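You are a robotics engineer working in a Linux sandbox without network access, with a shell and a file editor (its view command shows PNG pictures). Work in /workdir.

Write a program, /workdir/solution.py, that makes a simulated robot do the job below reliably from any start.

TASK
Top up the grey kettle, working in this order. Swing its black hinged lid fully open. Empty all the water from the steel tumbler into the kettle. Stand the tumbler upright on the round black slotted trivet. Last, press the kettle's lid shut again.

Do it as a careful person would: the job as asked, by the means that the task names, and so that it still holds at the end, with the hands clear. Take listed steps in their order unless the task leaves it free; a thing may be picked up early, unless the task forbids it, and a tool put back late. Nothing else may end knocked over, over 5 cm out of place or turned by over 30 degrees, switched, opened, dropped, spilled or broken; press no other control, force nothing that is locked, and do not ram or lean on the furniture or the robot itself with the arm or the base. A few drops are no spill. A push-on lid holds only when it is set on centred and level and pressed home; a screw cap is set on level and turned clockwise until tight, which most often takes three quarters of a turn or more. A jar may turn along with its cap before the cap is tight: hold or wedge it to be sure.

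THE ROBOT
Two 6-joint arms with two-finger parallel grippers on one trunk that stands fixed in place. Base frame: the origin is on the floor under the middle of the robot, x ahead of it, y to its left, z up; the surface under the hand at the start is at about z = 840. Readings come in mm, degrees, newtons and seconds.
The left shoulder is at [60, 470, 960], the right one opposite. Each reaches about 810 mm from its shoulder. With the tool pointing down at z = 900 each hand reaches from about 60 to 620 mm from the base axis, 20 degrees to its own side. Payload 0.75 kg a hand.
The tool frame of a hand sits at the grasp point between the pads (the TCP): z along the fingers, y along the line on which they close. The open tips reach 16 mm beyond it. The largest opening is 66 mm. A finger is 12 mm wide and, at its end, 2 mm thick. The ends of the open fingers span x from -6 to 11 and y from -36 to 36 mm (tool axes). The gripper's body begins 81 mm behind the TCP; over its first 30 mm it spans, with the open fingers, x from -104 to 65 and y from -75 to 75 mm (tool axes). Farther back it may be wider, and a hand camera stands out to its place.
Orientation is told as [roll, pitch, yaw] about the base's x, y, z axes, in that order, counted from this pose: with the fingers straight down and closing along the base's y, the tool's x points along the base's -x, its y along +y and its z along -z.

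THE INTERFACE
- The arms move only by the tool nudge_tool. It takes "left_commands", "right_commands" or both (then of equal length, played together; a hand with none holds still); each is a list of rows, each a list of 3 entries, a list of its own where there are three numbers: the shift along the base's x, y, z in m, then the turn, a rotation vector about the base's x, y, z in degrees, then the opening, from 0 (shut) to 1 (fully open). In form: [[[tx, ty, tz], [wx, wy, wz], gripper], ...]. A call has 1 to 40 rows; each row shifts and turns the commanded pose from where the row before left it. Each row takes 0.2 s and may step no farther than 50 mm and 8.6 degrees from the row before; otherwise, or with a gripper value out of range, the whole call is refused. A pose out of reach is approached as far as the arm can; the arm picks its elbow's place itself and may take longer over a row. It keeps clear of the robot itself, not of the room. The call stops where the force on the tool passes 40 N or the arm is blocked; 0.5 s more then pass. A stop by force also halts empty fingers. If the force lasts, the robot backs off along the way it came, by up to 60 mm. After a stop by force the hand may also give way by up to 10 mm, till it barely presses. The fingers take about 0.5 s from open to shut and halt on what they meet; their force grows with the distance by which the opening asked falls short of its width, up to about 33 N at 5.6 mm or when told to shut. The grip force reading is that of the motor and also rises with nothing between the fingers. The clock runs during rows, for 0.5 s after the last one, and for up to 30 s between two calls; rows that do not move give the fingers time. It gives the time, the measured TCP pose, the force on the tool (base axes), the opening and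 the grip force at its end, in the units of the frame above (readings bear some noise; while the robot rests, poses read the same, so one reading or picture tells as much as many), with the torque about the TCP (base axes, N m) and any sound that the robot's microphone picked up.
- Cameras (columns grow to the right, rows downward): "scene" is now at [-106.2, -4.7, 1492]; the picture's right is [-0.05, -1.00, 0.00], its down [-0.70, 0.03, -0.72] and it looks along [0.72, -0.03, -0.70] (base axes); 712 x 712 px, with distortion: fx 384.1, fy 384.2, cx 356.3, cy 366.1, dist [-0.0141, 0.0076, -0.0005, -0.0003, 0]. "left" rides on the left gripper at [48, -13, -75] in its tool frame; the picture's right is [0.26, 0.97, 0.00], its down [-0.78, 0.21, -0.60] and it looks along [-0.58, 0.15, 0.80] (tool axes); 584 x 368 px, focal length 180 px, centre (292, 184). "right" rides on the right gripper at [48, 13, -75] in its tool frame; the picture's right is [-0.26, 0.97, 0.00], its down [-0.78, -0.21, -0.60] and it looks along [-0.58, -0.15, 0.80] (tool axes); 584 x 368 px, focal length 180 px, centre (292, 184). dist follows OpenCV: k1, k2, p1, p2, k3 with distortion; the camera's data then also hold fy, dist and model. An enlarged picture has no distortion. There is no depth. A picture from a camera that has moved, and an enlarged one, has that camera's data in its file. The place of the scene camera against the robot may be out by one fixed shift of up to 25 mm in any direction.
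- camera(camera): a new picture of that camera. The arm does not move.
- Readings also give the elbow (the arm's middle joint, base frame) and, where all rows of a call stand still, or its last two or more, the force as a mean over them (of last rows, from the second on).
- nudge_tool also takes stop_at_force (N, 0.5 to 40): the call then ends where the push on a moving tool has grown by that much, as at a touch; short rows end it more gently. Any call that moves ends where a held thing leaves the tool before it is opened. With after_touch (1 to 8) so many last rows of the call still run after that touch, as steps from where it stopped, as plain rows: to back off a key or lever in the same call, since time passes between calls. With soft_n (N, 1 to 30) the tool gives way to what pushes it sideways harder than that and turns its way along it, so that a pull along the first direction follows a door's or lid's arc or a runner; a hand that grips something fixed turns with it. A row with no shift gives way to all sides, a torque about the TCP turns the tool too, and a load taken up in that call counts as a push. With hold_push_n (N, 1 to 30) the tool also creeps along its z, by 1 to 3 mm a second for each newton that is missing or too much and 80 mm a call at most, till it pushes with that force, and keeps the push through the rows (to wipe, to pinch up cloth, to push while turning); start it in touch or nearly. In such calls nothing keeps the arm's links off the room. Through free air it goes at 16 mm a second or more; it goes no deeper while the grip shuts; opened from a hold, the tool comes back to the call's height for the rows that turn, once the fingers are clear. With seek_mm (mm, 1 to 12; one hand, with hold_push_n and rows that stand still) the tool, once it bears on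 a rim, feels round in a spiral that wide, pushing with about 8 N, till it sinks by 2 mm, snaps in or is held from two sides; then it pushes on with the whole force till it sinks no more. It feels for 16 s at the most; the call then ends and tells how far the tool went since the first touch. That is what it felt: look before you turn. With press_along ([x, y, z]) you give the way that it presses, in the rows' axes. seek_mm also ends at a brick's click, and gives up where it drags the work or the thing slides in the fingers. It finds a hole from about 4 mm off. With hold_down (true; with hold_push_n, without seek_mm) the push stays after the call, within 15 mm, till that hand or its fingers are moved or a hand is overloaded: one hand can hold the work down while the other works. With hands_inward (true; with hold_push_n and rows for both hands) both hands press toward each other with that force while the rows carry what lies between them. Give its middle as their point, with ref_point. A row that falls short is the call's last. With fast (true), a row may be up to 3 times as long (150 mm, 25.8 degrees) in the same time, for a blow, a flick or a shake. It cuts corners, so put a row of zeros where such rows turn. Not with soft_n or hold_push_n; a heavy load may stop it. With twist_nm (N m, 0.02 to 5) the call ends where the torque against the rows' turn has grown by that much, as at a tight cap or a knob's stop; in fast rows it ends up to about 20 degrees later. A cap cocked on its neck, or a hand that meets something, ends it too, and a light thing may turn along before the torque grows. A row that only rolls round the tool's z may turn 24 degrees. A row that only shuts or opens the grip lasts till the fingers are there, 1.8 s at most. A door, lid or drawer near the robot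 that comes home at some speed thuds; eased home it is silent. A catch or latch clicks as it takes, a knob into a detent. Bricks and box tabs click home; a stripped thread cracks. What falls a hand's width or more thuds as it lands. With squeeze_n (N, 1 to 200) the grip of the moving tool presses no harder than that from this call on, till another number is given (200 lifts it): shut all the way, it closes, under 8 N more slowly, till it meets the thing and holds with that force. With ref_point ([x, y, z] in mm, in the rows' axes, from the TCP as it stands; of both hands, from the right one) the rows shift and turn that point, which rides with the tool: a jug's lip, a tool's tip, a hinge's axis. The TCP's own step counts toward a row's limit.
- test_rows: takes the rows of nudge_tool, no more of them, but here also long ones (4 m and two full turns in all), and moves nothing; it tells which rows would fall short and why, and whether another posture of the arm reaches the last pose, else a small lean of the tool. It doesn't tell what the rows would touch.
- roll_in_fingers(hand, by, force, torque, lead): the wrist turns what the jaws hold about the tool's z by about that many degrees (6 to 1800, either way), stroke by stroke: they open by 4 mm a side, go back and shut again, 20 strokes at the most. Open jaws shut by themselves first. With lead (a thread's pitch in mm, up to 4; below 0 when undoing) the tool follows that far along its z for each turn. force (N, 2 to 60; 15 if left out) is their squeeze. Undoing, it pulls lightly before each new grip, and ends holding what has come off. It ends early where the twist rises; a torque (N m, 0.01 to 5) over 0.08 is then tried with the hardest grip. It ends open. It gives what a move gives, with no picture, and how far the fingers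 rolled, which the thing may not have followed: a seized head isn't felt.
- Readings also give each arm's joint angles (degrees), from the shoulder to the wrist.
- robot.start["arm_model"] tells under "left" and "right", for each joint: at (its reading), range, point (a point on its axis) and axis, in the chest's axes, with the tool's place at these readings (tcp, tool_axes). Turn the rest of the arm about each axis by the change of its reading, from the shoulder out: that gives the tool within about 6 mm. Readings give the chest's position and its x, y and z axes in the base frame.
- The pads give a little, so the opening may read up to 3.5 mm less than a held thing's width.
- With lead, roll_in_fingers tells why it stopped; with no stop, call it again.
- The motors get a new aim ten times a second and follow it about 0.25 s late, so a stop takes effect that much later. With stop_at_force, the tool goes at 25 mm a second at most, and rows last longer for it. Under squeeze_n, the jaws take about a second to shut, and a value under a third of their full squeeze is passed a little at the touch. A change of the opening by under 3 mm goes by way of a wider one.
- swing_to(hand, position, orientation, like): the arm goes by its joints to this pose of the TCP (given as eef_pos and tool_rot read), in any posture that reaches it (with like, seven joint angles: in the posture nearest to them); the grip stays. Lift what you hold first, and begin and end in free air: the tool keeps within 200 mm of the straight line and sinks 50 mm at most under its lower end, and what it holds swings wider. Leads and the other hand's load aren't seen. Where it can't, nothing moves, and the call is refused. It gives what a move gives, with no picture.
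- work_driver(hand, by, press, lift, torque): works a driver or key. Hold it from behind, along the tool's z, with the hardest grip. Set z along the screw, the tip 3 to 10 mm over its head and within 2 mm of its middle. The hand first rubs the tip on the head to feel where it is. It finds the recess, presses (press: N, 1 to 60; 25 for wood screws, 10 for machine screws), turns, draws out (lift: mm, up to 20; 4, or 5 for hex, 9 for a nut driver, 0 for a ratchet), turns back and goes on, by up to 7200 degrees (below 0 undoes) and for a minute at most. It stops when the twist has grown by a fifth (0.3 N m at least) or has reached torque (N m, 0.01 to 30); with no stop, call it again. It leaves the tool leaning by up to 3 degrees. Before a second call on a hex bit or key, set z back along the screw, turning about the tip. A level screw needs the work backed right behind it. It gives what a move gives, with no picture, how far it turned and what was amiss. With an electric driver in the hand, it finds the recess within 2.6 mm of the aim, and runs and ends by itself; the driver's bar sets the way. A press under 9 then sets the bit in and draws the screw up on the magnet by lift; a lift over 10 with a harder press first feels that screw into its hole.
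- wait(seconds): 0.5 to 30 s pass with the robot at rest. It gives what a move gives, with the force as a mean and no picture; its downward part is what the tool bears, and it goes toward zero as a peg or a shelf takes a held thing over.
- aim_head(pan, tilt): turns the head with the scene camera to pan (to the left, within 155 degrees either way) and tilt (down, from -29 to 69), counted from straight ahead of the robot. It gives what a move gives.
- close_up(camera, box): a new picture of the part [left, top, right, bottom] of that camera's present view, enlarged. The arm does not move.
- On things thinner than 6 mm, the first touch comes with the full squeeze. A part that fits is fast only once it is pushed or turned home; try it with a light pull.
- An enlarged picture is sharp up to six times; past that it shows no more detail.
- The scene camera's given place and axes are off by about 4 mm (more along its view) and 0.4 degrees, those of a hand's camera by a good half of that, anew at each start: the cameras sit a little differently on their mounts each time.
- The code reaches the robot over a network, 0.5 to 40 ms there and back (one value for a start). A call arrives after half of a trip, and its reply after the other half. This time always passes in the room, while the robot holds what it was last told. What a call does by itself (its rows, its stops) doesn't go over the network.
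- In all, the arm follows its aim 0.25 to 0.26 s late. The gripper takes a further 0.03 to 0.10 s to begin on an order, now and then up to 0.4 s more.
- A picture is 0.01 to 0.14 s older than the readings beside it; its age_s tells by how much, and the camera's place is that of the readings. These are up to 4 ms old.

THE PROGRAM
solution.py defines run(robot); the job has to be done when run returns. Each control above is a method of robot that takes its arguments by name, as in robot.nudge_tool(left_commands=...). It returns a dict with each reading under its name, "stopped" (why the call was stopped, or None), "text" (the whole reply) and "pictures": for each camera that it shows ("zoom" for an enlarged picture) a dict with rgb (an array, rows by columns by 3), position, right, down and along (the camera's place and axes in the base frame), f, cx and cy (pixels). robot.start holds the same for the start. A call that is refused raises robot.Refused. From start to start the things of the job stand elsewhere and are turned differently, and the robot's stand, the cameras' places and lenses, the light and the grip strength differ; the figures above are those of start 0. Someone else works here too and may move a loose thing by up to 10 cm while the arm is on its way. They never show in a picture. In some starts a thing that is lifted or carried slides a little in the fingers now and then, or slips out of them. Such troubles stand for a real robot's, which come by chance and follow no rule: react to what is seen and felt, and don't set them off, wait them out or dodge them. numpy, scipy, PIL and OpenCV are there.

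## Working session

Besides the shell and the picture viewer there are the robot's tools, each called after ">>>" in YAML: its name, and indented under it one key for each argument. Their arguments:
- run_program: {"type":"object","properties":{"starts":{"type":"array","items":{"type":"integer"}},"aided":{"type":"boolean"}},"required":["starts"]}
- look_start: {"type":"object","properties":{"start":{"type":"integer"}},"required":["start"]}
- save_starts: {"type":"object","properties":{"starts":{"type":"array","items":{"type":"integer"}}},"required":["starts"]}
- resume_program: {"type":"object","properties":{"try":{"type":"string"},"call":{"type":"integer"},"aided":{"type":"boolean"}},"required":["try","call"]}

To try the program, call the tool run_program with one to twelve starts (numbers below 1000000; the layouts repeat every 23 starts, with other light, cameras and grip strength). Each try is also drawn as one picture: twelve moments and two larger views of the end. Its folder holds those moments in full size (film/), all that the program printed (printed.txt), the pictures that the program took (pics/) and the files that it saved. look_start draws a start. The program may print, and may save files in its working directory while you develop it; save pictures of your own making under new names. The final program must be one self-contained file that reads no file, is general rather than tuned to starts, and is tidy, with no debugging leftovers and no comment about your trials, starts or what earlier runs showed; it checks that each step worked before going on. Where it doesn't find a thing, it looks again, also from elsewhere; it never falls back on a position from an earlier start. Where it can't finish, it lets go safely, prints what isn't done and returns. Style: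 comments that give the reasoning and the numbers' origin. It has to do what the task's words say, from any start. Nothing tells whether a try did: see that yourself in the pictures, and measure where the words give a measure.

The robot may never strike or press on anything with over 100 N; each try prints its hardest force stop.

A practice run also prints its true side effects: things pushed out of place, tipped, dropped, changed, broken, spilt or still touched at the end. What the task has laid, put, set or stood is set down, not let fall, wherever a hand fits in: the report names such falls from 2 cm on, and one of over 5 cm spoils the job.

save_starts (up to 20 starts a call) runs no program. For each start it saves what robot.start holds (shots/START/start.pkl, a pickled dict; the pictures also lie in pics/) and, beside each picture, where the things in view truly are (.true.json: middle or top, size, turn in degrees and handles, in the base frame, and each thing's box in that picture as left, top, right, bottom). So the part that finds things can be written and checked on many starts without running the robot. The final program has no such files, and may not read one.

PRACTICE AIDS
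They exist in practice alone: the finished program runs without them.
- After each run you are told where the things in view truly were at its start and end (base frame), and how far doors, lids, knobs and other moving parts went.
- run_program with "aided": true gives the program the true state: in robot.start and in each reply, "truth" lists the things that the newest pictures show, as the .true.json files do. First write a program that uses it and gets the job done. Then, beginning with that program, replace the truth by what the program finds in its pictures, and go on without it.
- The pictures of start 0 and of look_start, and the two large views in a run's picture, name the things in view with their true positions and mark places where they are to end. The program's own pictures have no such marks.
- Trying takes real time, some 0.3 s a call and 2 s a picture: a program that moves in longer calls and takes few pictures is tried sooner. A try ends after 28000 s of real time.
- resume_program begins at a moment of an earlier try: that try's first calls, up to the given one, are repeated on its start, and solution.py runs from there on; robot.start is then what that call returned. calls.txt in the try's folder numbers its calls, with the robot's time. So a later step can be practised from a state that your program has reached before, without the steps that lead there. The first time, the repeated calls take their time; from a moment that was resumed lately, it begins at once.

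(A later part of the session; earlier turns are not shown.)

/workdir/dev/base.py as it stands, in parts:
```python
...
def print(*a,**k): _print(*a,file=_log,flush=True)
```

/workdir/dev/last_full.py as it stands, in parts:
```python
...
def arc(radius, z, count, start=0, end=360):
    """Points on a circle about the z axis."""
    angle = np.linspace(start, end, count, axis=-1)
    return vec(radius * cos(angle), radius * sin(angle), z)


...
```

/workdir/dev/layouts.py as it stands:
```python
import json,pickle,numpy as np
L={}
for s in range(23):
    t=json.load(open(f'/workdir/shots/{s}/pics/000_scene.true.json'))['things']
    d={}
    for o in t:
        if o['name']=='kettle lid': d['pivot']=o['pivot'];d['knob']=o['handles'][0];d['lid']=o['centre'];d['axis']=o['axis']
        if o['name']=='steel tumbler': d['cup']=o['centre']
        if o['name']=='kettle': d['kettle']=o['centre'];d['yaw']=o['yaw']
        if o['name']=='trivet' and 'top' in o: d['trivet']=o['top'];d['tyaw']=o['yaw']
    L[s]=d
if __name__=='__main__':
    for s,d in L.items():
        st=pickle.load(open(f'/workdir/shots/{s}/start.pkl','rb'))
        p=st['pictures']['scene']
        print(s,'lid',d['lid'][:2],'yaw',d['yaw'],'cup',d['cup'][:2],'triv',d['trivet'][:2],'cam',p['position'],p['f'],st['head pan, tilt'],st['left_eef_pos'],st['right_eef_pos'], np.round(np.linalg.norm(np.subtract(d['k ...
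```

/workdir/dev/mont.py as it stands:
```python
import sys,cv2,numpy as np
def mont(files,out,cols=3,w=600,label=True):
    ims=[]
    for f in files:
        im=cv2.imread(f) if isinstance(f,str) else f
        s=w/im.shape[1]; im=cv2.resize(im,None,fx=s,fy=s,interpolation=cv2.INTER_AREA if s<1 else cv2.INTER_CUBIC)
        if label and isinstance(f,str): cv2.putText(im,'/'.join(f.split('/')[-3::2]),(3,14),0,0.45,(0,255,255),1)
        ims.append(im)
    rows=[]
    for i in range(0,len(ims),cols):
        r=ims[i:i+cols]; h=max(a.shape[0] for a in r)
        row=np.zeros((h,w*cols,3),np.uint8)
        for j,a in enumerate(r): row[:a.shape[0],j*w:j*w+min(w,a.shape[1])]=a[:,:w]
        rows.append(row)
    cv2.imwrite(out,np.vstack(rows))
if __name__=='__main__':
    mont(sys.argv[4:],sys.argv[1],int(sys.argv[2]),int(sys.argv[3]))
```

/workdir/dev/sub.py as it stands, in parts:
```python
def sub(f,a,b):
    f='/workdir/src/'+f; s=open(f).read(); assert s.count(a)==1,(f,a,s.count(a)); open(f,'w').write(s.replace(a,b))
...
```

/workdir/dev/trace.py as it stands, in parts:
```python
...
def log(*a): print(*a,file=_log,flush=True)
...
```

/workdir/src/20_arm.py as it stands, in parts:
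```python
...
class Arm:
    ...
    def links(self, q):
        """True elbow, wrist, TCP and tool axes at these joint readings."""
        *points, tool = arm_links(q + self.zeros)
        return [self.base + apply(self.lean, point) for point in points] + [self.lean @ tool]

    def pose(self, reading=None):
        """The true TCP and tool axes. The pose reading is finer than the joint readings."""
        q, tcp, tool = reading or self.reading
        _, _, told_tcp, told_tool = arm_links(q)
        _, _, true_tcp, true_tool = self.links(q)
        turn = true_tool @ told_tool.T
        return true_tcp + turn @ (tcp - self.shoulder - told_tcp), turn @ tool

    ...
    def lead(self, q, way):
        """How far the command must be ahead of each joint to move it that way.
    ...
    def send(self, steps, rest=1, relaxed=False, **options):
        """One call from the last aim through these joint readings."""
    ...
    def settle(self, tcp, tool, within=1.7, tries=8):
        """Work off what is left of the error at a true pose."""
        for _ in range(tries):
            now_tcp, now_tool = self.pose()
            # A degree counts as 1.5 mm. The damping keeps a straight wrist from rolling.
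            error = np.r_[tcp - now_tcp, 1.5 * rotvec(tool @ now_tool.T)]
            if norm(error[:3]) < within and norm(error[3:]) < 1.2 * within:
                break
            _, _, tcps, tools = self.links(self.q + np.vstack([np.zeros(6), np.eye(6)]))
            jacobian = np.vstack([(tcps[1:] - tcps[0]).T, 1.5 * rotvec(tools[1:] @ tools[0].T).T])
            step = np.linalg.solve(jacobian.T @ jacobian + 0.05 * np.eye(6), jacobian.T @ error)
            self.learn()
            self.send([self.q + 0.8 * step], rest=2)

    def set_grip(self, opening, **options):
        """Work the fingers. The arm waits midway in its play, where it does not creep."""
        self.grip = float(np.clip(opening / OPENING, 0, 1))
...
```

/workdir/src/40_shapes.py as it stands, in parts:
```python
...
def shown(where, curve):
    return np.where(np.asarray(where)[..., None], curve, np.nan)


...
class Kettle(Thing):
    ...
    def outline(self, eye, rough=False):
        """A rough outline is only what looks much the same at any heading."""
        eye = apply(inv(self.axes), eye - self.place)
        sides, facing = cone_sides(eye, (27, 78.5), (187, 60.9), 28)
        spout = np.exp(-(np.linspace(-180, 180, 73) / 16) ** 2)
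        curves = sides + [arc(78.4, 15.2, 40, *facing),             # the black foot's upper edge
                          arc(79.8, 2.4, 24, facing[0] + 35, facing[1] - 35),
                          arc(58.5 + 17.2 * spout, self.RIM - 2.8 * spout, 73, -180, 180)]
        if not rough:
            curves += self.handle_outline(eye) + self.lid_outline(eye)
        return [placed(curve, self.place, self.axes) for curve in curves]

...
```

```bash
cd /workdir; grep -h "BAD" runs/027*/log.txt | cut -c1-200; grep "   ! " runs/02[67]*/log.txt | grep -v "off the path" | cut -c1-220 | head -40; echo; grep -c "off the path" runs/02[67]*/log.txt
```

```text
runs/026_start46/log.txt:   ! 196 nudge_tool None click [-9.8, 21.5, -4.2] [1.9, -0.4, 0.8]
runs/026_start47/log.txt:   ! 187 nudge_tool None click [-0.5, -1.1, -0.2] [2.3, 3.9, -0.5]
runs/026_start48/log.txt:   ! 183 nudge_tool None click [18.9, -14.2, 3.1] [3.2, -0.4, 0.8]
runs/026_start49/log.txt:   ! refused 165 swing_to it found no way there; nothing moved
runs/026_start49/log.txt:   ! refused 189 swing_to it found no way there; nothing moved
runs/026_start49/log.txt:   ! 199 nudge_tool None click [-12.2, 23.3, -4.4] [3.3, 0.4, 0.7]
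runs/026_start50/log.txt:   ! refused 174 swing_to it found no way there; nothing moved
runs/026_start50/log.txt:   ! 183 nudge_tool None click [-13.2, 12.5, -0.7] [3.9, 0.4, 0.8]
runs/026_start51/log.txt:   ! 186 nudge_tool None click [18.3, -14.0, 3.7] [2.5, 0.3, -0.5]
runs/026_start52/log.txt:   ! 223 nudge_tool None click [0.9, -0.1, 0.6] [-10.3, -23.6, 0.8]
runs/026_start53/log.txt:   ! refused 211 swing_to it found no way there; nothing moved
runs/026_start53/log.txt:   ! 222 nudge_tool None click [1.1, -0.4, 1.0] [-10.8, -21.0, -2.6]
runs/026_start55/log.txt:   ! refused 176 swing_to it found no way there; nothing moved
runs/026_start55/log.txt:   ! 186 nudge_tool None click [2.4, -2.4, -1.3] [1.1, 0.2, -0.2]
runs/026_start56/log.txt:   ! refused 208 swing_to it found no way there; nothing moved
runs/026_start56/log.txt:   ! 219 nudge_tool None click [1.3, -1.3, 0.7] [3.1, 0.7, 0.1]
runs/026_start57/log.txt:   ! 199 nudge_tool None click [-14.6, 9.9, -10.6] [1.0, 0.6, -0.8]
runs/026_start77/log.txt:   ! refused 214 swing_to it found no way there; nothing moved
runs/026_start77/log.txt:   ! refused 236 swing_to it found no way there; nothing moved
runs/026_start77/log.txt:   ! refused 238 swing_to it found no way there; nothing moved
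runs/026_start77/log.txt:   ! 249 nudge_tool None click [-21.1, 20.1, -7.2] [4.0, 0.9, 1.4]
runs/027_start58/log.txt:   ! refused 176 swing_to it found no way there; nothing moved
runs/027_start58/log.txt:   ! 185 nudge_tool None click [-22.4, 14.2, -2.1] [0.6, -0.3, -0.4]
runs/027_start59/log.txt:   ! 190 nudge_tool None click [27.6, -6.4, 1.8] [1.2, 0.2, 0.0]
runs/027_start60/log.txt:   ! refused 181 swing_to it found no way there; nothing moved
runs/027_start60/log.txt:   ! 193 nudge_tool None click [-14.7, 14.7, -4.6] [0.9, 1.1, -0.7]
runs/027_start61/log.txt:   ! refused 168 swing_to it found no way there; nothing moved
runs/027_start61/log.txt:   ! refused 192 swing_to it found no way there; nothing moved
runs/027_start61/log.txt:   ! 202 nudge_tool None click [-12.0, 12.4, -6.2] [1.9, 0.6, -0.7]
runs/027_start62/log.txt:   ! 196 nudge_tool None click [-5.6, 18.6, -3.5] [3.6, 0.1, 0.5]
runs/027_start63/log.txt:   ! 188 nudge_tool None click [14.6, -12.0, 3.6] [2.7, -0.2, -0.4]
runs/027_start64/log.txt:   ! 227 nudge_tool None click [14.5, -13.5, 4.3] [2.1, 0.1, -0.1]
runs/027_start65/log.txt:   ! refused 172 swing_to it found no way there; nothing moved
runs/027_start65/log.txt:   ! 181 nudge_tool None click [-0.2, -0.6, -0.7] [-6.4, -11.3, 2.2]
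runs/027_start66/log.txt:   ! refused 153 swing_to it found no way there; nothing moved
runs/027_start66/log.txt:   ! 188 nudge_tool None click [17.7, -10.1, 3.8] [3.1, -0.4, 0.8]
runs/027_start67/log.txt:   ! 194 nudge_tool None click [-1.1, 0.0, -0.7] [20.1, 15.9, -0.1]
runs/027_start68/log.txt:   ! refused 177 swing_to it found no way there; nothing moved
runs/027_start68/log.txt:   ! 187 nudge_tool None click [22.5, -9.3, 0.0] [2.9, 0.2, 0.8]

runs/026_start46/log.txt:0
runs/026_start47/log.txt:0
runs/026_start48/log.txt:0
runs/026_start49/log.txt:0
runs/026_start50/log.txt:0
runs/026_start51/log.txt:1
runs/026_start52/log.txt:2
runs/026_start53/log.txt:0
runs/026_start55/log.txt:0
runs/026_start56/log.txt:1
runs/026_start57/log.txt:9
runs/026_start77/log.txt:1
runs/027_start58/log.txt:0
runs/027_start59/log.txt:0
runs/027_start60/log.txt:0
runs/027_start61/log.txt:0
runs/027_start62/log.txt:0
runs/027_start63/log.txt:0
runs/027_start64/log.txt:0
runs/027_start65/log.txt:0
runs/027_start66/log.txt:0
runs/027_start67/log.txt:0
runs/027_start68/log.txt:0
```

```bash
cd /workdir; ls runs/027_start61/pics | sed -n 30,60p | tr '\n' ' '; sed -n 108,120p runs/027_start61/calls.txt | cut -c1-150; grep -h "q Kettle.*hand" runs/02[567]*/log.txt | awk '{print $(NF-1)}' | sort | tr '\n' ' '; echo; grep -h "q Tumbler.*hand" runs/02[567]*/log.txt | awk '{print $(NF-1)}' | sort | tr '\n' ' '; grep "off the path" runs/026*/log.txt | cut -c1-230
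```

```text
015_left.png 018_left.json 018_left.png 022_left.json 022_left.png 027_left.json 027_left.png 034_left.json 034_left.png 039_left.json 039_left.png 045_left.json 045_left.png 049_left.json 049_left.png 053_left.json 053_left.png 060_left.json 060_left.png 066_left.json 066_left.png 073_right.json 073_right.png 077_right.json 077_right.png 080_right.json 080_right.png 085_right.json 085_right.png 092_right.json 092_right.png 108 125.4 s close_up
109 125.5 s close_up
110 127.8 s nudge_tool
111 130.6 s swing_to
112 130.6 s close_up
113 130.7 s camera
114 130.7 s close_up
115 133.9 s swing_to
116 134.6 s swing_to
117 134.6 s close_up
118 135.0 s close_up
119 135.1 s close_up
120 137.4 s nudge_tool
0.18 0.35 0.36 0.36 0.41 0.41 0.41 0.41 0.42 0.43 0.44 0.46 0.46 0.46 0.47 0.48 0.48 0.48 0.49 0.49 0.5 0.5 0.51 0.51 0.51 0.51 0.53 0.53 0.53 0.53 0.53 0.54 0.55 0.55 0.58 0.58 0.58 0.59 0.6 0.6 0.6 0.61 0.61 0.61 0.62 0.62 0.62 0.63 0.63 0.64 0.64 0.65 0.65 0.65 0.65 0.65 0.66 0.67 0.67 0.67 0.68 0.69 0.69 0.71 0.72 0.72 0.73 0.73 0.73 0.74 0.74 0.75 0.75 
0.51 0.51 0.65 0.67 0.7 0.7 0.7 0.73 0.74 0.75 0.75 0.76 0.77 0.77 0.78 0.78 0.78 0.79 0.79 0.8 0.8 0.8 0.8 0.81 0.81 0.81 0.81 0.81 0.81 0.82 0.82 0.82 0.82 0.82 0.83 0.83 0.83 0.83 0.83 0.83 0.84 0.84 0.84 0.85 0.85 runs/026_start51/log.txt:   ! off the path right q [ 33.8 -19.2 141.4  14.4   9.2 -13.6] meant [ 33.4 -19.6 141.3  10.3   9.2  -9.4] tcp error [-3.   3.6 -3.6] call 168
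runs/026_start52/log.txt:   ! off the path right q [71.6 47.9 72.1 -8.1 -0.9  6.9] meant [71.6 47.8 72.1 -3.3 -0.4  2.5] tcp error [-0.8  1.1  0.4] call 186
runs/026_start52/log.txt:   ! off the path right q [ 18.8  12.3 137.2 -79.  -49.2  35.6] meant [ 18.8  13.3 137.5 -79.5 -48.7  34.9] tcp error [2.8 1.9 9.9] call 202
runs/026_start56/log.txt:   ! off the path left q [-65.5  14.9 111.   -1.1  -2.7   0.7] meant [-65.3  15.1 111.1   3.2  -2.3  -3.6] tcp error [-0.6 -1.3  2.1] call 155
runs/026_start57/log.txt:   ! off the path left q [-35.9   1.4  99.3  26.3  36.9  56.3] meant [-35.7   0.9  98.4  26.8  36.5  56.6] tcp error [ -4.3  -0.4 -12.7] call 128
runs/026_start57/log.txt:   ! off the path left q [-36.9  -1.2 105.6  46.3  26.1  37.6] meant [-36.9  -2.1 105.   47.4  25.4  37.2] tcp error [ -1.6   0.6 -15.6] call 129
runs/026_start57/log.txt:   ! off the path left q [-37.2  -1.5 106.1  57.4  23.6  27.4] meant [-37.   -2.3 105.5  58.4  22.6  27.1] tcp error [ -1.5  -0.2 -14.8] call 130
runs/026_start57/log.txt:   ! off the path left q [-36.8  -0.8 104.3  61.3  22.4  24.1] meant [-36.6  -1.7 103.2  61.6  21.9  24.8] tcp error [ -1.4   0.  -17.7] call 131
runs/026_start57/log.txt:   ! off the path left q [-36.4   0.8 102.   69.3  21.   17. ] meant [-36.1  -0.2 101.3  70.5  20.3  16.9] tcp error [ -0.1  -1.  -16.5] call 132
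runs/026_start57/log.txt:   ! off the path left q [-35.3   3.7  98.3  75.   19.4  12.1] meant [-35.1   3.   97.3  76.3  18.9  11.9] tcp error [ -0.7  -0.5 -16.8] call 133
runs/026_start57/log.txt:   ! off the path left q [-35.1   4.7  96.8  73.8  19.3  13.6] meant [-34.8   3.9  95.9  74.7  18.7  13.6] tcp error [ -0.8  -1.3 -16.8] call 134
runs/026_start57/log.txt:   ! off the path left q [-35.    5.4  95.9  72.9  19.3  14.7] meant [-34.6   4.6  94.9  73.7  18.7  14.8] tcp error [ -1.2  -1.8 -17.2] call 135
runs/026_start57/log.txt:   ! off the path left q [-38.   -3.8 108.6  84.6  21.4   1.7] meant [-37.8  -4.7 107.6  84.   20.9   3.2] tcp error [  0.1  -0.8 -15. ] call 136
runs/026_start77/log.txt:   ! off the path left q [-25.3  -7.7  99.  -21.1 -14.9  -7. ] meant [-25.5  -6.9  99.3 -21.4 -14.9  -6.4] tcp error [-4.2  3.3 10.5] call 237
```

```bash
cd /workdir; grep -v "^      " runs/026_start57/log.txt | cut -c1-230 | head -50; ls runs/027_start61/pics | grep "^11"
```

```text
> calibrate call 0 t 0.0
   gauge -4.0
  look 9 kettle [520.2 231.4 840. ] h165.3 lid0.5 (err [-0.4  8.5  0. ] h0.3 lid-0.0) trivet [ 460.8 -123.2  840. ] (err [0.8 6.8]) cup [267.4 115.3 840. ] (err [-0.6  5.3  0.5] tilt 0) cpu 1.2
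   sightings 22 [11, 11] worst misfit 0.39
   errors [0.46, -1.71, -6.5, -0.18, -0.3, -0.09, 1.02, -0.27, 0.18, -1.63, 0.56, -0.53, -0.2, 0.33, 0.65, 0.17, 0.7, -2.23, -0.25, 1.93, -0.23, 0.09, 0.05, 1.25, 0.23, -0.7, -2.38, -1.86, 1.16, -0.32, 0.12, -0.73, 0.11, 0.87, -2.
  look 110 kettle [523.9 226.9 840. ] h165.2 lid0.2 (err [3.3 4.  0. ] h0.2 lid-0.0) trivet [ 464.9 -128.   840. ] (err [4.9 2. ]) cup [270.4 110.8 840. ] (err [2.4 0.8 0.5] tilt 0) cpu 0.5
> swing_by_edge FingerLift{'arm': 'left', 'side': 1.0, 'turn': 0.0, 'swerve': 0.0, 'cost': 3.9} False call 110 t 126.8
  confirm 114 left kettle [523.9 226.6 837.8] h165.2 lid0.2 (err [ 3.3  3.7 -2.2] h0.2 lid-0.0)
    settle left calls 1 e 77 left [ 0.1 -1.1  1. ] 0.2 z [2.5 1. ] 
    settle left calls 8 e 83 left [0.1 0.8 5.2] 0.7 z [6.7 5.5 5.3 5.2 5.1 5.3 5.3 5.2 5.2] BAD
   ! off the path left q [-35.9   1.4  99.3  26.3  36.9  56.3] meant [-35.7   0.9  98.4  26.8  36.5  56.6] tcp error [ -4.3  -0.4 -12.7] call 128
   ! off the path left q [-36.9  -1.2 105.6  46.3  26.1  37.6] meant [-36.9  -2.1 105.   47.4  25.4  37.2] tcp error [ -1.6   0.6 -15.6] call 129
   ! off the path left q [-37.2  -1.5 106.1  57.4  23.6  27.4] meant [-37.   -2.3 105.5  58.4  22.6  27.1] tcp error [ -1.5  -0.2 -14.8] call 130
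   ! off the path left q [-36.8  -0.8 104.3  61.3  22.4  24.1] meant [-36.6  -1.7 103.2  61.6  21.9  24.8] tcp error [ -1.4   0.  -17.7] call 131
   ! off the path left q [-36.4   0.8 102.   69.3  21.   17. ] meant [-36.1  -0.2 101.3  70.5  20.3  16.9] tcp error [ -0.1  -1.  -16.5] call 132
   ! off the path left q [-35.3   3.7  98.3  75.   19.4  12.1] meant [-35.1   3.   97.3  76.3  18.9  11.9] tcp error [ -0.7  -0.5 -16.8] call 133
   ! off the path left q [-35.1   4.7  96.8  73.8  19.3  13.6] meant [-34.8   3.9  95.9  74.7  18.7  13.6] tcp error [ -0.8  -1.3 -16.8] call 134
   ! off the path left q [-35.    5.4  95.9  72.9  19.3  14.7] meant [-34.6   4.6  94.9  73.7  18.7  14.8] tcp error [ -1.2  -1.8 -17.2] call 135
   ! off the path left q [-38.   -3.8 108.6  84.6  21.4   1.7] meant [-37.8  -4.7 107.6  84.   20.9   3.2] tcp error [  0.1  -0.8 -15. ] call 136
  look 141 kettle [523.1 226.6 840. ] h165.7 lid82.0 (err [2.5 3.7 0. ] h0.7 lid81.8) trivet [ 464.9 -128.   840. ] (err [4.9 2. ]) cup [270.4 110.8 840. ] (err [2.4 0.8 0.5] tilt 0) cpu 0.6
> empty_tumbler call 141 t 174.1
> fetch   call 141 t 174.1
> pick_up Stand{'arm': 'left', 'place': [270.4, 110.8, 840.0], 'heading': -95.8, 'cost': 0.7} call 141 t 174.1
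  confirm 144  cup [270.4 110.8 840. ] (err [2.4 0.8 0.5] tilt 0)
    settle left calls 1 e 139 left [-1.  -0.1  0.2] 0.3 z [2.7 0.2] 
  confirm 148 left cup [269.2 109.7 840.5] (err [ 1.2 -0.3  1. ] tilt 0)
    settle left calls 1 e 137 left [ 0.8  0.1 -0.1] 0.0 z [-0.5 -0.1] 
  hold 154 [ 6.6 34.8 28.4 -0.3] open 55.3 tilt 0.9 err [-0.8  1.9  1.6] true tilt 1
<  fetch Pour{'arm': 'left', 'heading': -47.9, 'way': 42.1, 'drift': 0.0, 'aim': [6.0, 0.0, 0.0], 'heights': [114.0, 109.5, 97.2, 79.6, 74.1, 68.3, 61.3, 57.6, 55.6, 63.9, 78.3, 92.7], 'cost': 1.2}
  hold 156 [ 6.6 35.1 28.4 -0.3] open 55.0 tilt 0.4 err [-0.6  2.7  1.8] true tilt 0
  confirm 157  kettle [523.4 226.9 840. ] h165.7 lid82.0 (err [2.8 4.  0. ] h0.7 lid81.8)
  hold 159 [ 6.2 34.4 28.5 -0.3] open 55.0 tilt 44.6 err [-0.7  1.9  4.3] true tilt 45
  confirm 160  kettle [523.4 226.9 840. ] h165.7 lid82.0 (err [2.8 4.  0. ] h0.7 lid81.8)
    settle left calls 1 e 105 left [ 1.1  0.1 -0.9] 0.4 z [-2.5 -0.9] 
  hold 165 [ 4.7 32.9 29.6  1.2] open 54.5 tilt 108.3 err [-0.1 -2.2  5.7] true tilt 108
> fetch   call 166 t 225.4
<  fetch Stand{'arm': 'left', 'place': [464.9, -128.0, 858.0], 'heading': -56.0, 'cost': 0.3}
> put_down Stand{'arm': 'left', 'place': [464.9, -128.0, 858.0], 'heading': -56.0, 'cost': 0.3} call 166 t 225.4
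  hold 168 [ 8.1 33.  28.7  0.4] open 54.5 tilt 0.6 err [-1.8  3.7  4. ] true tilt 1
  confirm 169  trivet [ 464.9 -128.3  840. ] (err [4.9 1.7])
> lower left  call 169 t 231.7
    settle left calls 1 e 57 left [-0.2 -1.  -0.4] 0.3 z [ 1.8 -0.4] 
<  lower True
  look 183 kettle [523.1 226.6 840. ] h165.7 lid82.0 (err [2.5 3.7 0. ] h0.7 lid81.8) trivet [ 464.9 -128.   840. ] (err [4.9 2. ]) cup [ 469.4 -132.1  858. ] (err [5.4 1.9 0.5] tilt 0) cpu 0.6
> shut_lid call 183 t 251.6
> swing_by_edge FingerLift{'arm': 'left', 'side': -1.0, 'turn': 0.0, 'swerve': -10.0, 'cost': 4.2} True call 183 t 251.6
  confirm 187 left kettle [523.1 226.9 840. ] h165.7 lid82.0 (err [2.5 4.  0. ] h0.7 lid81.8)
    settle left calls 1 e 57 left [ 0.7  0.4 -0.7] 0.1 z [ 3.  -0.7] 
    settle left calls 0 e 63 left [-0.9 -0.2 -0.8] 0.2 z [-0.8] 
   ! 199 nudge_tool None click [-14.6, 9.9, -10.6] [1.0, 0.6, -0.8]
110_right.json
110_right.png
116_right.json
116_right.png
```

View /workdir/runs/027_start61/pics/113_left.png

```text
The path /workdir/runs/027_start61/pics/113_left.png does not exist. Please provide a valid path.
```

```bash
cd /workdir; ls runs/027_start61/pics | grep png | tr '\n' ' '
```

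```text
000_left.png 000_right.png 000_scene.png 001_zoom.png 002_zoom.png 003_zoom.png 004_zoom.png 005_zoom.png 006_zoom.png 007_zoom.png 008_zoom.png 009_zoom.png 010_zoom.png 011_zoom.png 015_left.png 018_left.png 022_left.png 027_left.png 034_left.png 039_left.png 045_left.png 049_left.png 053_left.png 060_left.png 066_left.png 073_right.png 077_right.png 080_right.png 085_right.png 092_right.png 097_right.png 102_right.png 106_right.png 110_right.png 116_right.png 122_right.png 127_zoom.png 128_zoom.png 129_zoom.png 133_zoom.png 134_left.png 135_zoom.png 139_zoom.png 140_zoom.png 141_zoom.png 145_zoom.png 146_left.png 163_zoom.png 164_zoom.png 165_zoom.png 171_zoom.png 174_zoom.png 175_right.png 182_zoom.png 185_zoom.png 186_zoom.png 188_zoom.png 189_zoom.png 194_zoom.png 201_zoom.png 202_zoom.png 217_zoom.png 218_zoom.png 219_zoom.png 226_zoom.png 227_left.png 242_zoom.png 243_zoom.png 244_zoom.png 248_zoom.png 260_zoom.png 261_zoom.png 262_zoom.png 
```

```bash
cd /workdir; python3 dev/mont.py /tmp/m.png 2 700 runs/027_start61/pics/134_left.png runs/027_start61/pics/146_left.png
```

```text
(no output)
```

View /tmp/m.png

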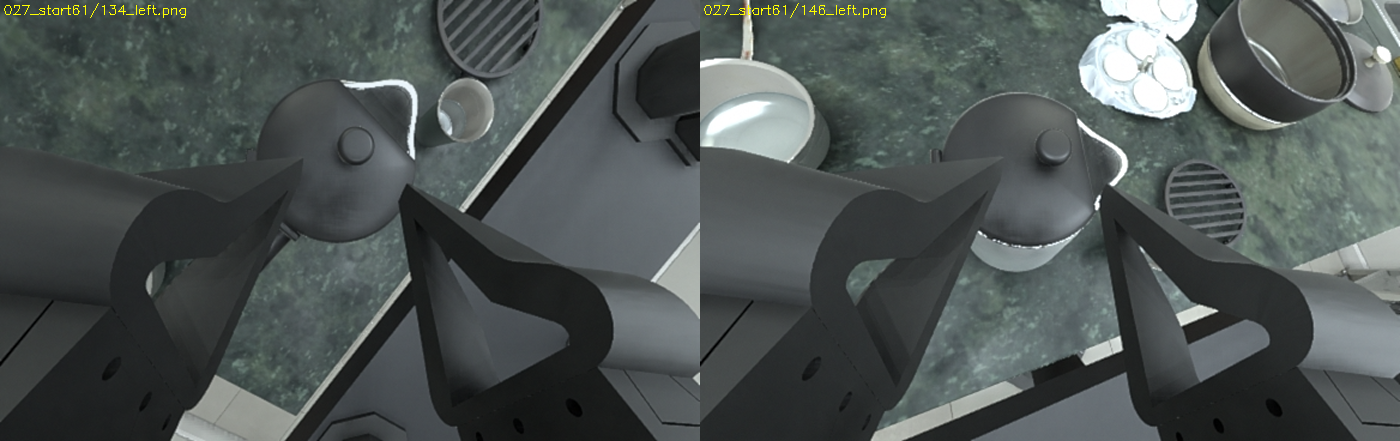

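```bash
cd /workdir; cat dev/sub.py; cat > /tmp/e1.py <<'EOF'
exec(open('/workdir/dev/sub.py').read())
sub('40_shapes.py','''        curves = sides + [arc(78.4, 15.2, 40, *facing),             # the black foot's upper edge
                          arc(79.8, 2.4, 24, facing[0] + 35, facing[1] - 35),
                          arc(58.5 + 17.2 * spout, self.RIM - 2.8 * spout, 73, -180, 180)]
''','''        curves = [arc(58.5 + 17.2 * spout, self.RIM - 2.8 * spout, 73, -180, 180)]
        # The body's sides and both edges of its black foot; from above, the rim hides them.
        foot = [arc(78.4, 15.2, 40, *facing), arc(79.8, 2.4, 24, facing[0] + 35, facing[1] - 35)]
        curves += [shown((facing[1] - facing[0] > 70)[..., None], curve) for curve in sides + foot]
''')
sub('20_arm.py','''        """Work off what is left of the error at a true pose."""
        for _ in range(tries):
''','''        """Work off what is left of the error at a true pose."""
        bias = self.bias
        for _ in range(tries):
''')
sub('20_arm.py','''                break
            _, _, tcps, tools = self.links(self.q + np.vstack([np.zeros(6), np.eye(6)]))''','''                return
            _, _, tcps, tools = self.links(self.q + np.vstack([np.zeros(6), np.eye(6)]))''')
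sub('20_arm.py','''            self.send([self.q + 0.8 * step], rest=2)
''','''            self.send([self.q + 0.8 * step], rest=2)
        # The hand rests on something, and the push on that is no fault of the lead.
        self.bias = bias
''')
EOF
python3 /tmp/e1.py; sed -n 1,40p dev/h5.py | cut -c1-200; ls dev
```

```text
def sub(f,a,b):
    f='/workdir/src/'+f; s=open(f).read(); assert s.count(a)==1,(f,a,s.count(a)); open(f,'w').write(s.replace(a,b))
def between(f,a,b,new):
    f='/workdir/src/'+f; s=open(f).read(); i=s.index(a); j=s.index(b,i); open(f,'w').write(s[:i]+new+s[j:])
import pickle,numpy as np
np.set_printoptions(precision=2,suppress=True,linewidth=200)
R=pickle.load(open('dev/R.pkl','rb'))
for j in range(6):
    P=[]
    for a,b in zip(R,R[1:]):
        if a['run']==b['run'] and a['side']==b['side'] and a['settle'] and b['settle'] and a['w'][j]==-b['w'][j]!=0 and a['dq'][j]*a['w'][j]>.15 and b['dq'][j]*b['w'][j]>.15:
            P.append((int(a['run']),a['t'][j] if j<3 else 0,(a['off'][j]-b['off'][j])*a['w'][j]))
    P=np.array(P)
    if not len(P): continue
    print('joint',j,len(P),'width',P[:,2].mean().round(2),P[:,2].std().round(2))
    if j in(1,2):
        c=np.polyfit(P[:,1],P[:,2],1); print('  fit',c,(P[:,2]-np.polyval(c,P[:,1])).std())
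        for r in np.unique(P[:,0]):
            p=P[P[:,0]==r]; print('   ',int(r),len(p),'T',p[:,1].mean().round(1),'w',p[:,2])
for j in (1,2):
  for w in(1,-1):
    P=np.array([(r['t'][j],r['off'][j]) for r in R if r['w'][j]==w and r['dq'][j]*w>.15 and (r['settle'] or r['steps']>1)])
    for _ in range(3):
        c=np.polyfit(*P.T,1); e=P[:,1]-np.polyval(c,P[:,0]); P=P[abs(e)<2.5*e.std()]
    print(j,w,c,e.std())
for j in (0,3,4,5):
  for w in(1,-1):
    P=np.array([r['off'][j] for r in R if r['w'][j]==w and r['dq'][j]*w>.15 and (r['settle'] or r['steps']>1)]); print(j,w,np.percentile(P,[10,50,90]))
R.pkl
a.png
a0.png
a1.png
base.py
bund.py
bund2.py
c1.py
c2.py
c3.py
c4.py
c5.py
c6.py
c7.py
c8.py
c9.py
data.py
devkit.py
e1.py
e10.py
e2.py
e3.py
e4.py
e5.py
e6.py
e7.py
e8.py
e9.py
f1.py
f2.py
f3.py
f4.py
g1.py
g2.py
g3.py
g4.py
g5.py
g6.py
g7.py
g8.py
geo.py
h1.py
h2.py
h3.py
h4.py
h5.py
last_full.py
layouts.py
m0.png
m1.png
mk.sh
mont.py
o1.txt
o2.txt
o3.txt
off.py
p1.py
p2.py
p3.py
p4.py
p5.py
p6.py
p7.py
p8.py
p9.py
post.py
postures.npy
reg.py
reg2.py
show.sh
stub.py
sub.py
t1.py
t2.py
t3.py
t4.py
t5.py
t6.py
trace.py
v1.py
```

```bash
cd /workdir; grep -l "END" runs/*/log.txt | wc -l; grep "! moved" runs/*/log.txt | cut -c1-200; python3 - <<'EOF'
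import re,glob,numpy as np
for f in sorted(glob.glob('runs/02[3-7]*/log.txt')):
    H=[np.array(re.search(r'\[(.*?)\]',l).group(1).split(),float) for l in open(f) if l.startswith('  hold')]
    if H:
        d=np.abs(np.array(H)-[7,36,28,0]).max(0)
        if d.max()>6: print(f,d)
EOF
```

```text
49
runs/021_start18/log.txt:   ! moved 154 nudge_tool steel tumbler [ -2. -10.  14.] yaw -147.0 -178.0 nearest tcp 47 t 203.8
runs/021_start18/log.txt:   ! moved 155 nudge_tool steel tumbler [ -9. -23.  19.] yaw -178.0 83.0 nearest tcp 51 t 208.7
runs/021_start19/log.txt:   ! moved 115 nudge_tool kettle [ 4. -1.  0.] yaw -62.0 -67.0 nearest tcp 176 t 147.0
runs/023_start30/log.txt:   ! moved 137 nudge_tool kettle [ 1. -3.  0.] yaw -76.0 -78.0 nearest tcp 175 t 155.0
runs/023_start35/log.txt:   ! moved 233 nudge_tool kettle [-3.  3.  0.] yaw 91.0 94.0 nearest tcp 196 t 294.0
runs/025_start41/log.txt:   ! moved 150 nudge_tool kettle [3. 1. 0.] yaw 174.0 172.0 nearest tcp 194 t 190.4
runs/025_start41/log.txt:   ! moved 214 swing_to steel tumbler [ 66. -30.   0.] yaw -151.0 -151.0 nearest tcp 126 t 301.1
runs/023_start25/log.txt [ 2.9 11.1  7.8  1.6]
runs/023_start26/log.txt [ 6.3 29.2 15.9  1.1]
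runs/023_start31/log.txt [3.4 8.9 4.  1.1]
runs/023_start32/log.txt [ 4.3 10.   0.9  1.3]
runs/025_start29/log.txt [ 3.   7.1 11.6  0.7]
runs/025_start36/log.txt [ 5.2 24.2  2.3  0.5]
runs/025_start45/log.txt [ 6.  27.7  2.3  1. ]
runs/025_start54/log.txt [5.9 8.2 1.4 1.2]
runs/026_start46/log.txt [1.8 7.3 2.7 1.2]
runs/026_start51/log.txt [ 3.  13.6 12.8  1.6]
runs/026_start56/log.txt [ 3.9 12.4 10.1  1.7]
runs/026_start77/log.txt [3.  7.5 5.5 1.5]
runs/027_start58/log.txt [3.4 2.9 6.5 0.7]
runs/027_start59/log.txt [ 7.  14.5  0.   1.7]
runs/027_start60/log.txt [ 4.6  8.5 11.6  0.8]
runs/027_start62/log.txt [11.5 25.6 10.3  1. ]
```

```bash
cd /workdir; for r in 027_start62 025_start45 025_start36 023_start26 027_start59; do echo == $r; grep "hold\|^> p\|lower\|   ! " runs/$r/log.txt | cut -c1-170; done; grep -v "^      " runs/025_start41/log.txt | sed -n '/moved 214/,$p' | cut -c1-200 | head -30
```

```text
== 027_start62
> pick_up Stand{'arm': 'right', 'place': [286.6, -160.1, 840.0], 'heading': 17.4, 'cost': 0.7} call 136 t 160.5
  hold 151 [ 7. 36. 28.  0.] open 57.5 tilt 0.3 err [15.6  0.8 23.3] true tilt 9
  hold 153 [18.5 60.8 19.4 -1. ] open 57.5 tilt 8.8 err [ 2.5 -0.3  1.7] true tilt 10
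  hold 156 [18.5 60.8 19.4 -1. ] open 57.5 tilt 44.6 err [ 2.9 -0.9  0.3] true tilt 45
  hold 162 [17.7 61.6 17.7 -0.3] open 57.1 tilt 108.0 err [ 3.7 -1.1 -2.1] true tilt 108
> put_down Stand{'arm': 'right', 'place': [344.2, -360.3, 858.0], 'heading': 68.7, 'cost': 1.2} call 163 t 214.1
  hold 167 [18.5 52.2 25.9 -0.7] open 55.4 tilt 7.5 err [ 2.2 -3.6  0.4] true tilt 8
> lower right  call 168 t 220.2
<  lower True
   ! 196 nudge_tool None click [-5.6, 18.6, -3.5] [3.6, 0.1, 0.5]
> lower left  call 209 t 280.6
<  lower True
== 025_start45
> pick_up Stand{'arm': 'right', 'place': [331.8, 6.2, 840.0], 'heading': 60.4, 'cost': 0.0} call 132 t 162.7
  hold 146 [10.5 59.9 26.8 -0.5] open 59.7 tilt 1.2 err [-3.3  4.   2.5] true tilt 1
  hold 148 [ 9.7 60.  25.7 -0.1] open 59.7 tilt 1.7 err [-3.3  1.7  2.8] true tilt 2
  hold 151 [10.5 61.5 27.9  0.3] open 59.7 tilt 44.8 err [-4.4  2.5  0.7] true tilt 43
  hold 157 [11.7 63.7 26.6  0.3] open 59.4 tilt 108.2 err [-5.6  2.4 -3.7] true tilt 107
> put_down Stand{'arm': 'right', 'place': [492.2, -204.1, 858.0], 'heading': 31.6, 'cost': 0.0} call 158 t 213.3
  hold 160 [13.  60.4 27.6  1. ] open 58.3 tilt 0.8 err [-5.1  0.5  1.7] true tilt 1
> lower right  call 161 t 219.8
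<  lower True
   ! refused 182 swing_to it found no way there; nothing moved
   ! 200 nudge_tool None click [14.4, -5.7, -2.7] [2.5, 0.1, -0.8]
> lower left  call 211 t 298.1
<  lower True
== 025_start36
> pick_up Stand{'arm': 'left', 'place': [440.2, 108.9, 840.0], 'heading': -43.4, 'cost': 0.0} call 127 t 159.6
  hold 143 [11.3 58.3 26.9  0.5] open 59.0 tilt 1.2 err [ 2.7 -0.7  3. ] true tilt 1
  hold 145 [11.3 59.  26.9  0.2] open 59.0 tilt 0.7 err [ 2.9 -2.   1.8] true tilt 1
  hold 148 [ 9.7 60.2 28.3  0.5] open 59.0 tilt 44.5 err [ 4.5 -1.1 -0.6] true tilt 44
  hold 158 [ 9.7 60.2 28.3  0.5] open 58.5 tilt 108.2 err [ 5.1  1.  -0.9] true tilt 108
> put_down Stand{'arm': 'left', 'place': [380.8, -135.3, 858.0], 'heading': -62.0, 'cost': 0.0} call 159 t 219.1
   ! refused 161 swing_to it found no way there; nothing moved
  hold 164 [12.2 59.5 25.7 -0.4] open 58.4 tilt 3.4 err [2.6 1.4 1.2] true tilt 4
> lower left  call 165 t 225.4
<  lower True
   ! 193 nudge_tool None click [24.3, -5.0, 0.7] [0.5, 0.3, 0.7]
> lower left  call 204 t 288.4
<  lower True
== 023_start26
> pick_up Stand{'arm': 'right', 'place': [337.4, -20.7, 840.0], 'heading': 58.5, 'cost': 0.0} call 163 t 178.4
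  hold 183 [ 7. 36. 28.  0.] open 58.5 tilt 0.2 err [ 5.8  1.1 26.9] true tilt 10
  hold 185 [12.7 64.9 13.6 -1.1] open 58.5 tilt 15.2 err [-0.7  0.5 -0.1] true tilt 16
  hold 188 [12.7 64.9 13.6 -1.1] open 58.5 tilt 44.9 err [ 0.6  1.4 -0.1] true tilt 45
   ! off the path right q [ 45.   32.3  62.2 -17.4  13.3 -57. ] meant [ 45.   31.5  61.8 -16.8  13.7 -57.4] tcp error [  1.8   1.  -12.7] call 195
   ! off the path right q [ 47.5  29.5  59.6 -37.   10.9 -70.1] meant [ 47.5  30.3  60.  -38.2  10.6 -69.2] tcp error [-1.5 -2.4 11.4] call 196
  hold 198 [12.1 65.2 12.1 -1. ] open 57.9 tilt 108.3 err [0.2 0.5 0.7] true tilt 108
   ! off the path right q [ 40.8  18.   84.2  85.3   5.  -83.9] meant [ 40.8  18.   84.3  91.    5.6 -89.2] tcp error [ 1.2 -1.4 -2.2] call 199
> put_down Stand{'arm': 'right', 'place': [403.5, -269.5, 858.0], 'heading': 66.6, 'cost': 0.6} call 199 t 242.9
  hold 201 [13.3 60.1 16.1 -0.9] open 57.1 tilt 4.9 err [-1.3  2.   1.8] true tilt 5
> lower right  call 202 t 249.9
<  lower True
   ! refused 220 swing_to it found no way there; nothing moved
   ! 233 nudge_tool None click [-16.5, 23.0, -7.8] [4.1, -1.0, 0.6]
> lower left  call 245 t 313.4
<  lower True
== 027_start59
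> pick_up Stand{'arm': 'left', 'place': [438.9, 110.1, 840.0], 'heading': -43.4, 'cost': 0.0} call 131 t 158.7
  hold 146 [11.  50.5 28.   1.7] open 58.2 tilt 0.7 err [-0.  -1.4  3.1] true tilt 2
  hold 148 [11.  50.5 28.   1.7] open 58.2 tilt 0.7 err [ 0.2 -2.6  3.7] true tilt 1
  hold 151 [11.  50.5 28.   1.7] open 58.2 tilt 44.6 err [ 0.2 -2.9  2.2] true tilt 43
  hold 158 [11.  50.5 28.   1.7] open 58.0 tilt 108.4 err [-0.1 -2.7  2. ] true tilt 107
> put_down Stand{'arm': 'left', 'place': [380.3, -134.1, 858.0], 'heading': -61.9, 'cost': 0.0} call 159 t 212.4
  hold 161 [14.  48.3 28.   0.9] open 56.2 tilt 0.9 err [-1.3  1.7  3.3] true tilt 2
> lower left  call 162 t 218.7
<  lower True
   ! 190 nudge_tool None click [27.6, -6.4, 1.8] [1.2, 0.2, 0.0]
> lower left  call 202 t 278.8
<  lower True
   ! moved 214 swing_to steel tumbler [ 66. -30.   0.] yaw -151.0 -151.0 nearest tcp 126 t 301.1
<! confirm raised Setback('the tumbler is not where it was') call 218
<! pick_up raised Setback('the tumbler is not where it was') call 218
<! fetch raised Setback('the tumbler is not where it was') call 218
  look 224 kettle [588.1  32.4 840. ] h351.3 lid79.4 (err [ 7.2 -2.   0. ] h-0.7 lid81.8) trivet [ 464.8 -182.   840. ] (err [ 4.8 -2. ]) cup [374.2   3.1 840. ] (err [ 6.2 -0.9  0.5] tilt 0) cpu 0.7
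> fetch   call 224 t 306.6
> pick_up Stand{'arm': 'right', 'place': [374.2, 3.1, 840.0], 'heading': 56.6, 'cost': 0.0} call 224 t 306.6
  confirm 229  cup [374.2   3.1 840. ] (err [ 6.2 -0.9  0.5] tilt 0)
    settle right calls 2 e 125 left [-0.5  0.3 -0.1] 0.2 z [ 2.6  0.1 -0.1] 
  confirm 234 right cup [374.9   1.9 840.3] (err [ 6.9 -2.1  0.8] tilt 0)
    settle right calls 3 e 118 left [ 0.9 -0.  -0.3] 0.2 z [ 0.4 -0.4  4.7 -0.3] 
  hold 242 [ 5.1 31.3 28.3  0.1] open 54.3 tilt 0.5 err [ 3.  -5.8  0.3] true tilt 1
<  fetch Stand{'arm': 'right', 'place': [464.8, -182.0, 858.0], 'heading': 35.7, 'cost': 0.0}
> put_down Stand{'arm': 'right', 'place': [464.8, -182.0, 858.0], 'heading': 35.7, 'cost': 0.0} call 242 t 331.3
  hold 244 [ 4.5 31.  29.2  0.1] open 54.3 tilt 0.5 err [ 4.2 -4.7 -0.1] true tilt 0
  confirm 245  trivet [ 464.8 -181.7  840. ] (err [ 4.8 -1.7])
> lower right  call 245 t 336.3
    settle right calls 1 e 125 left [-0.5 -0.1 -0.8] 0.2 z [-0.  -0.8] 
<  lower True
  look 260 kettle [588.1  32.4 840. ] h351.3 lid79.4 (err [ 7.2 -2.   0. ] h-0.7 lid81.8) trivet [ 464.8 -182.   840. ] (err [ 4.8 -2. ]) cup [ 466.3 -183.9  858. ] (err [ 5.3 -1.9  0.5] tilt 0) cpu 0
> shut_lid call 260 t 357.2
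> swing_by_knob KnobPinch{'arm': 'left', 'turn': 320.0, 'lean': -60.0, 'swivel': 20.0, 'cost': 2.4} True call 260 t 357.2
  confirm 266 left kettle [588.1  32.4 840. ] h351.3 lid79.4 (err [ 7.2 -2.   0. ] h-0.7 lid81.8)
    settle left calls 5 e 101 left [-0.5  1.2  3.9] 0.4 z [-2.4  6.6 -1.7  3.7 -2.8  3.9] BAD
    settle left calls 1 e 96 left [ 0.5 -0.1  0.5] 0.3 z [-9.6  0.5] 
   ! 277 nudge_tool None click [-28.3, 16.7, -1.4] [2.9, 1.2, -0.5]
  look 284 kettle [586.2  33.5 840. ] h349.6 lid0.3 (err [ 7.6 -1.8  0. ] h-0.4 lid-0.0) trivet [ 464.8 -182.   840. ] (err [ 4.8 -2. ]) cup [ 466.3 -183.9  858. ] (err [ 5.3 -1.9  0.5] tilt 0) cpu 0.
  confirm 289  kettle [585.9  33.5 840. ] h349.6 lid0.3 (err [ 7.3 -1.8  0. ] h-0.4 lid-0.0)
> lower left  call 289 t 403.0
    settle left calls 5 e 59 left [ 1.4 -2.3 -5. ] 0.3 z [ 9.  -4.9  5.5 -8.6  6.6 -5. ] BAD
```

```bash
cd /workdir; grep -B2 "hold 151\|hold 153" runs/027_start62/log.txt | cut -c1-170;  grep -B2 "hold 183\|hold 185" runs/023_start26/log.txt | cut -c1-170; python3 - <<'EOF'
import re,glob,numpy as np
Q=[]
for f in sorted(glob.glob('runs/02[5-7]*/log.txt')):
    L=open(f).read().split('\n'); k=0
    for a,b in zip(L,L[1:]):
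        if b.startswith('  hold'):
            q=a.split()[-1]; Q.append((k,q)); k+=1
for k in range(7): print(k,sorted(q for kk,q in Q if kk==k))
EOF
```

```text
    settle right calls 1 e 142 left [ 0.4  0.9 -0.8] 0.1 z [-0.3 -0.8] 
      q Tumbler [ 289.5 -159.5  892.2] 0.09 
  hold 151 [ 7. 36. 28.  0.] open 57.5 tilt 0.3 err [15.6  0.8 23.3] true tilt 9
<  fetch Pour{'arm': 'right', 'heading': 45.9, 'way': 120.9, 'drift': 25.0, 'aim': [6.0, 0.0, 0.0], 'heights': [114.0, 109.4, 100.6, 83.0, 69.7, 58.3, 48.5, 38.7, 51.3, 5
      q Tumbler [ 386.4  -64.9 1036.4] 0.54 
  hold 153 [18.5 60.8 19.4 -1. ] open 57.5 tilt 8.8 err [ 2.5 -0.3  1.7] true tilt 10
  confirm 175 right cup [338.  -20.4 840.3] (err [-1.  -0.4  0.8] tilt 0)
      q Tumbler [336.9 -20.9 896.1] 0.05 
  hold 183 [ 7. 36. 28.  0.] open 58.5 tilt 0.2 err [ 5.8  1.1 26.9] true tilt 10
<  fetch Pour{'arm': 'right', 'heading': 47.9, 'way': 122.9, 'drift': 25.0, 'aim': [6.0, 0.0, 0.0], 'heights': [114.0, 109.4, 100.9, 83.3, 69.7, 56.6, 48.5, 38.7, 51.3, 5
      q Tumbler [ 504.8  -63.9 1029.3] 0.56 
  hold 185 [12.7 64.9 13.6 -1.1] open 58.5 tilt 15.2 err [-0.7  0.5 -0.1] true tilt 16
0 ['0.09', '0.35', '0.47', '0.47', '0.48', '0.48', '0.48', '0.5', '0.51', '0.51', '0.52', '0.52', '0.52', '0.53', '0.54', '0.54', '0.54', '0.54', '0.55', '0.55', '0.55', '0.55', '0.55', '0.56', '0.57', '0.58', '0.58', '0.58', '0.59', '0.59', '0.59', '0.6', '0.61', '0.62', '0.66']
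1 ['0.41', '0.42', '0.42', '0.44', '0.44', '0.48', '0.5', '0.54', '0.54', '0.56', '0.58', '0.58', '0.58', '0.61', '0.61', '0.61', '0.62', '0.62', '0.63', '0.65', '0.65', '0.66', '0.66', '0.66', '0.67', '0.67', '0.67', '0.67', '0.68', '0.69', '0.69', '0.7', '0.7', '0.72', 'None']
2 ['0.3', '0.35', '0.36', '0.37', '0.41', '0.45', '0.47', '0.47', '0.48', '0.49', '0.52', '0.53', '0.54', '0.55', '0.55', '0.55', '0.56', '0.59', '0.61', '0.61', '0.62', '0.62', '0.63', 'None', 'None', 'None', 'None', 'None', 'None', 'None', 'None', 'None', 'None', 'None', 'None']
3 ['0.24', '0.28', '0.31', '0.32', '0.33', '0.35', '0.37', '0.39', '0.42', '0.43', '0.44', '0.44', '0.44', '0.45', '0.46', '0.46', '0.47', '0.51', '0.52', '0.52', '0.53', '0.53', '0.54', '0.54', '0.54', '0.54', '0.58', '0.58', '0.58', '0.6', '0.62', 'None', 'None', 'None', 'None']
4 ['0.46', '0.46', '0.47', '0.48', '0.48', '0.48', '0.49', '0.49', '0.49', '0.5', '0.51', '0.51', '0.52', '0.52', '0.52', '0.53', '0.54', '0.54', '0.55', '0.55', '0.55', '0.56', '0.57', '0.58', '0.58', '0.6', '0.61', '0.61', '0.61', '0.62', '0.63', '0.64', '0.66', '0.7', 'None']
5 ['0.55', '0.57', '0.57', '0.57', '0.58', '0.59', '0.61', 'None']
6 ['0.48', '0.49', '0.52', '0.54', '0.54', '0.55', '0.64', '0.66']
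```

```bash
cd /workdir; cat dev/off.py | head -40; cat runs/027_start62/pics/0*1_zoom.json | head -30
```

```text
import sys,glob,pickle,time
sys.path.insert(0,'/workdir/dev')
from layouts import L
exec(''.join(open(f).read() for f in sorted(glob.glob('/workdir/src/[1-8]*.py'))))
np.set_printoptions(precision=1,suppress=True,linewidth=200)
class Fake:
    start=pickle.load(open('/workdir/shots/0/start.pkl','rb'))
arms=[Arm(Fake,s) for s in SIDES]
def lay(s):
    d=L[s]; y=d['yaw']; o=np.array(d['pivot'])-61.5*vec(cos(y),sin(y),0)
    return Kettle(o[0],o[1],y+180),Tumbler(*d['cup'][:2]),Trivet(*d['trivet'][:2])
import json
def loadview(f,err=np.zeros(6)):
    p=json.load(open(f.replace('.png','.json'))); p['rgb']=cv2.imread(f)[...,::-1].copy(); return View.of(p).moved(np.array(err,float))
def chart(v,O,ex,ey,xr,yr,s=4,step=10,gain=1.5):
    xs=np.arange(xr[0],xr[1],1/s)+.5/s; ys=np.arange(yr[1],yr[0],-1/s)-.5/s
    X=np.array(O)+xs[None,:,None]*np.array(ex)+ys[:,None,None]*np.array(ey)
    im=v.sample(cv2.convertScaleAbs(v.rgb[...,::-1],alpha=gain),X)
    for x in range(-400,400,step):
        for y in range(-400,400,step):
            u,w=int((x-xr[0])*s),int((yr[1]-y)*s); big=x%50==0 and y%50==0
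            cv2.circle(im,(u,w),2 if big else 1,(0,0,255) if big else (0,255,0),-1)
            if big: cv2.putText(im,f'{x},{y}',(u+3,w-3),0,.4,(0,255,255),1)
    return im
{"position": [-108.0, -22.4, 1493.2], "right": [-0.221, -0.9753, 0.0], "down": [-0.6711, 0.1521, -0.7256], "along": [0.7077, -0.1604, -0.6881], "f": 558.0, "cx": 432.8, "cy": 328.8, "age_s": 0.028}{"position": [-108.0, -22.4, 1493.2], "right": [-0.221, -0.9753, 0.0], "down": [-0.6711, 0.1521, -0.7256], "along": [0.7077, -0.1604, -0.6881], "f": 2382.6, "cx": 1649.6, "cy": 355.9, "age_s": 0.027}
```

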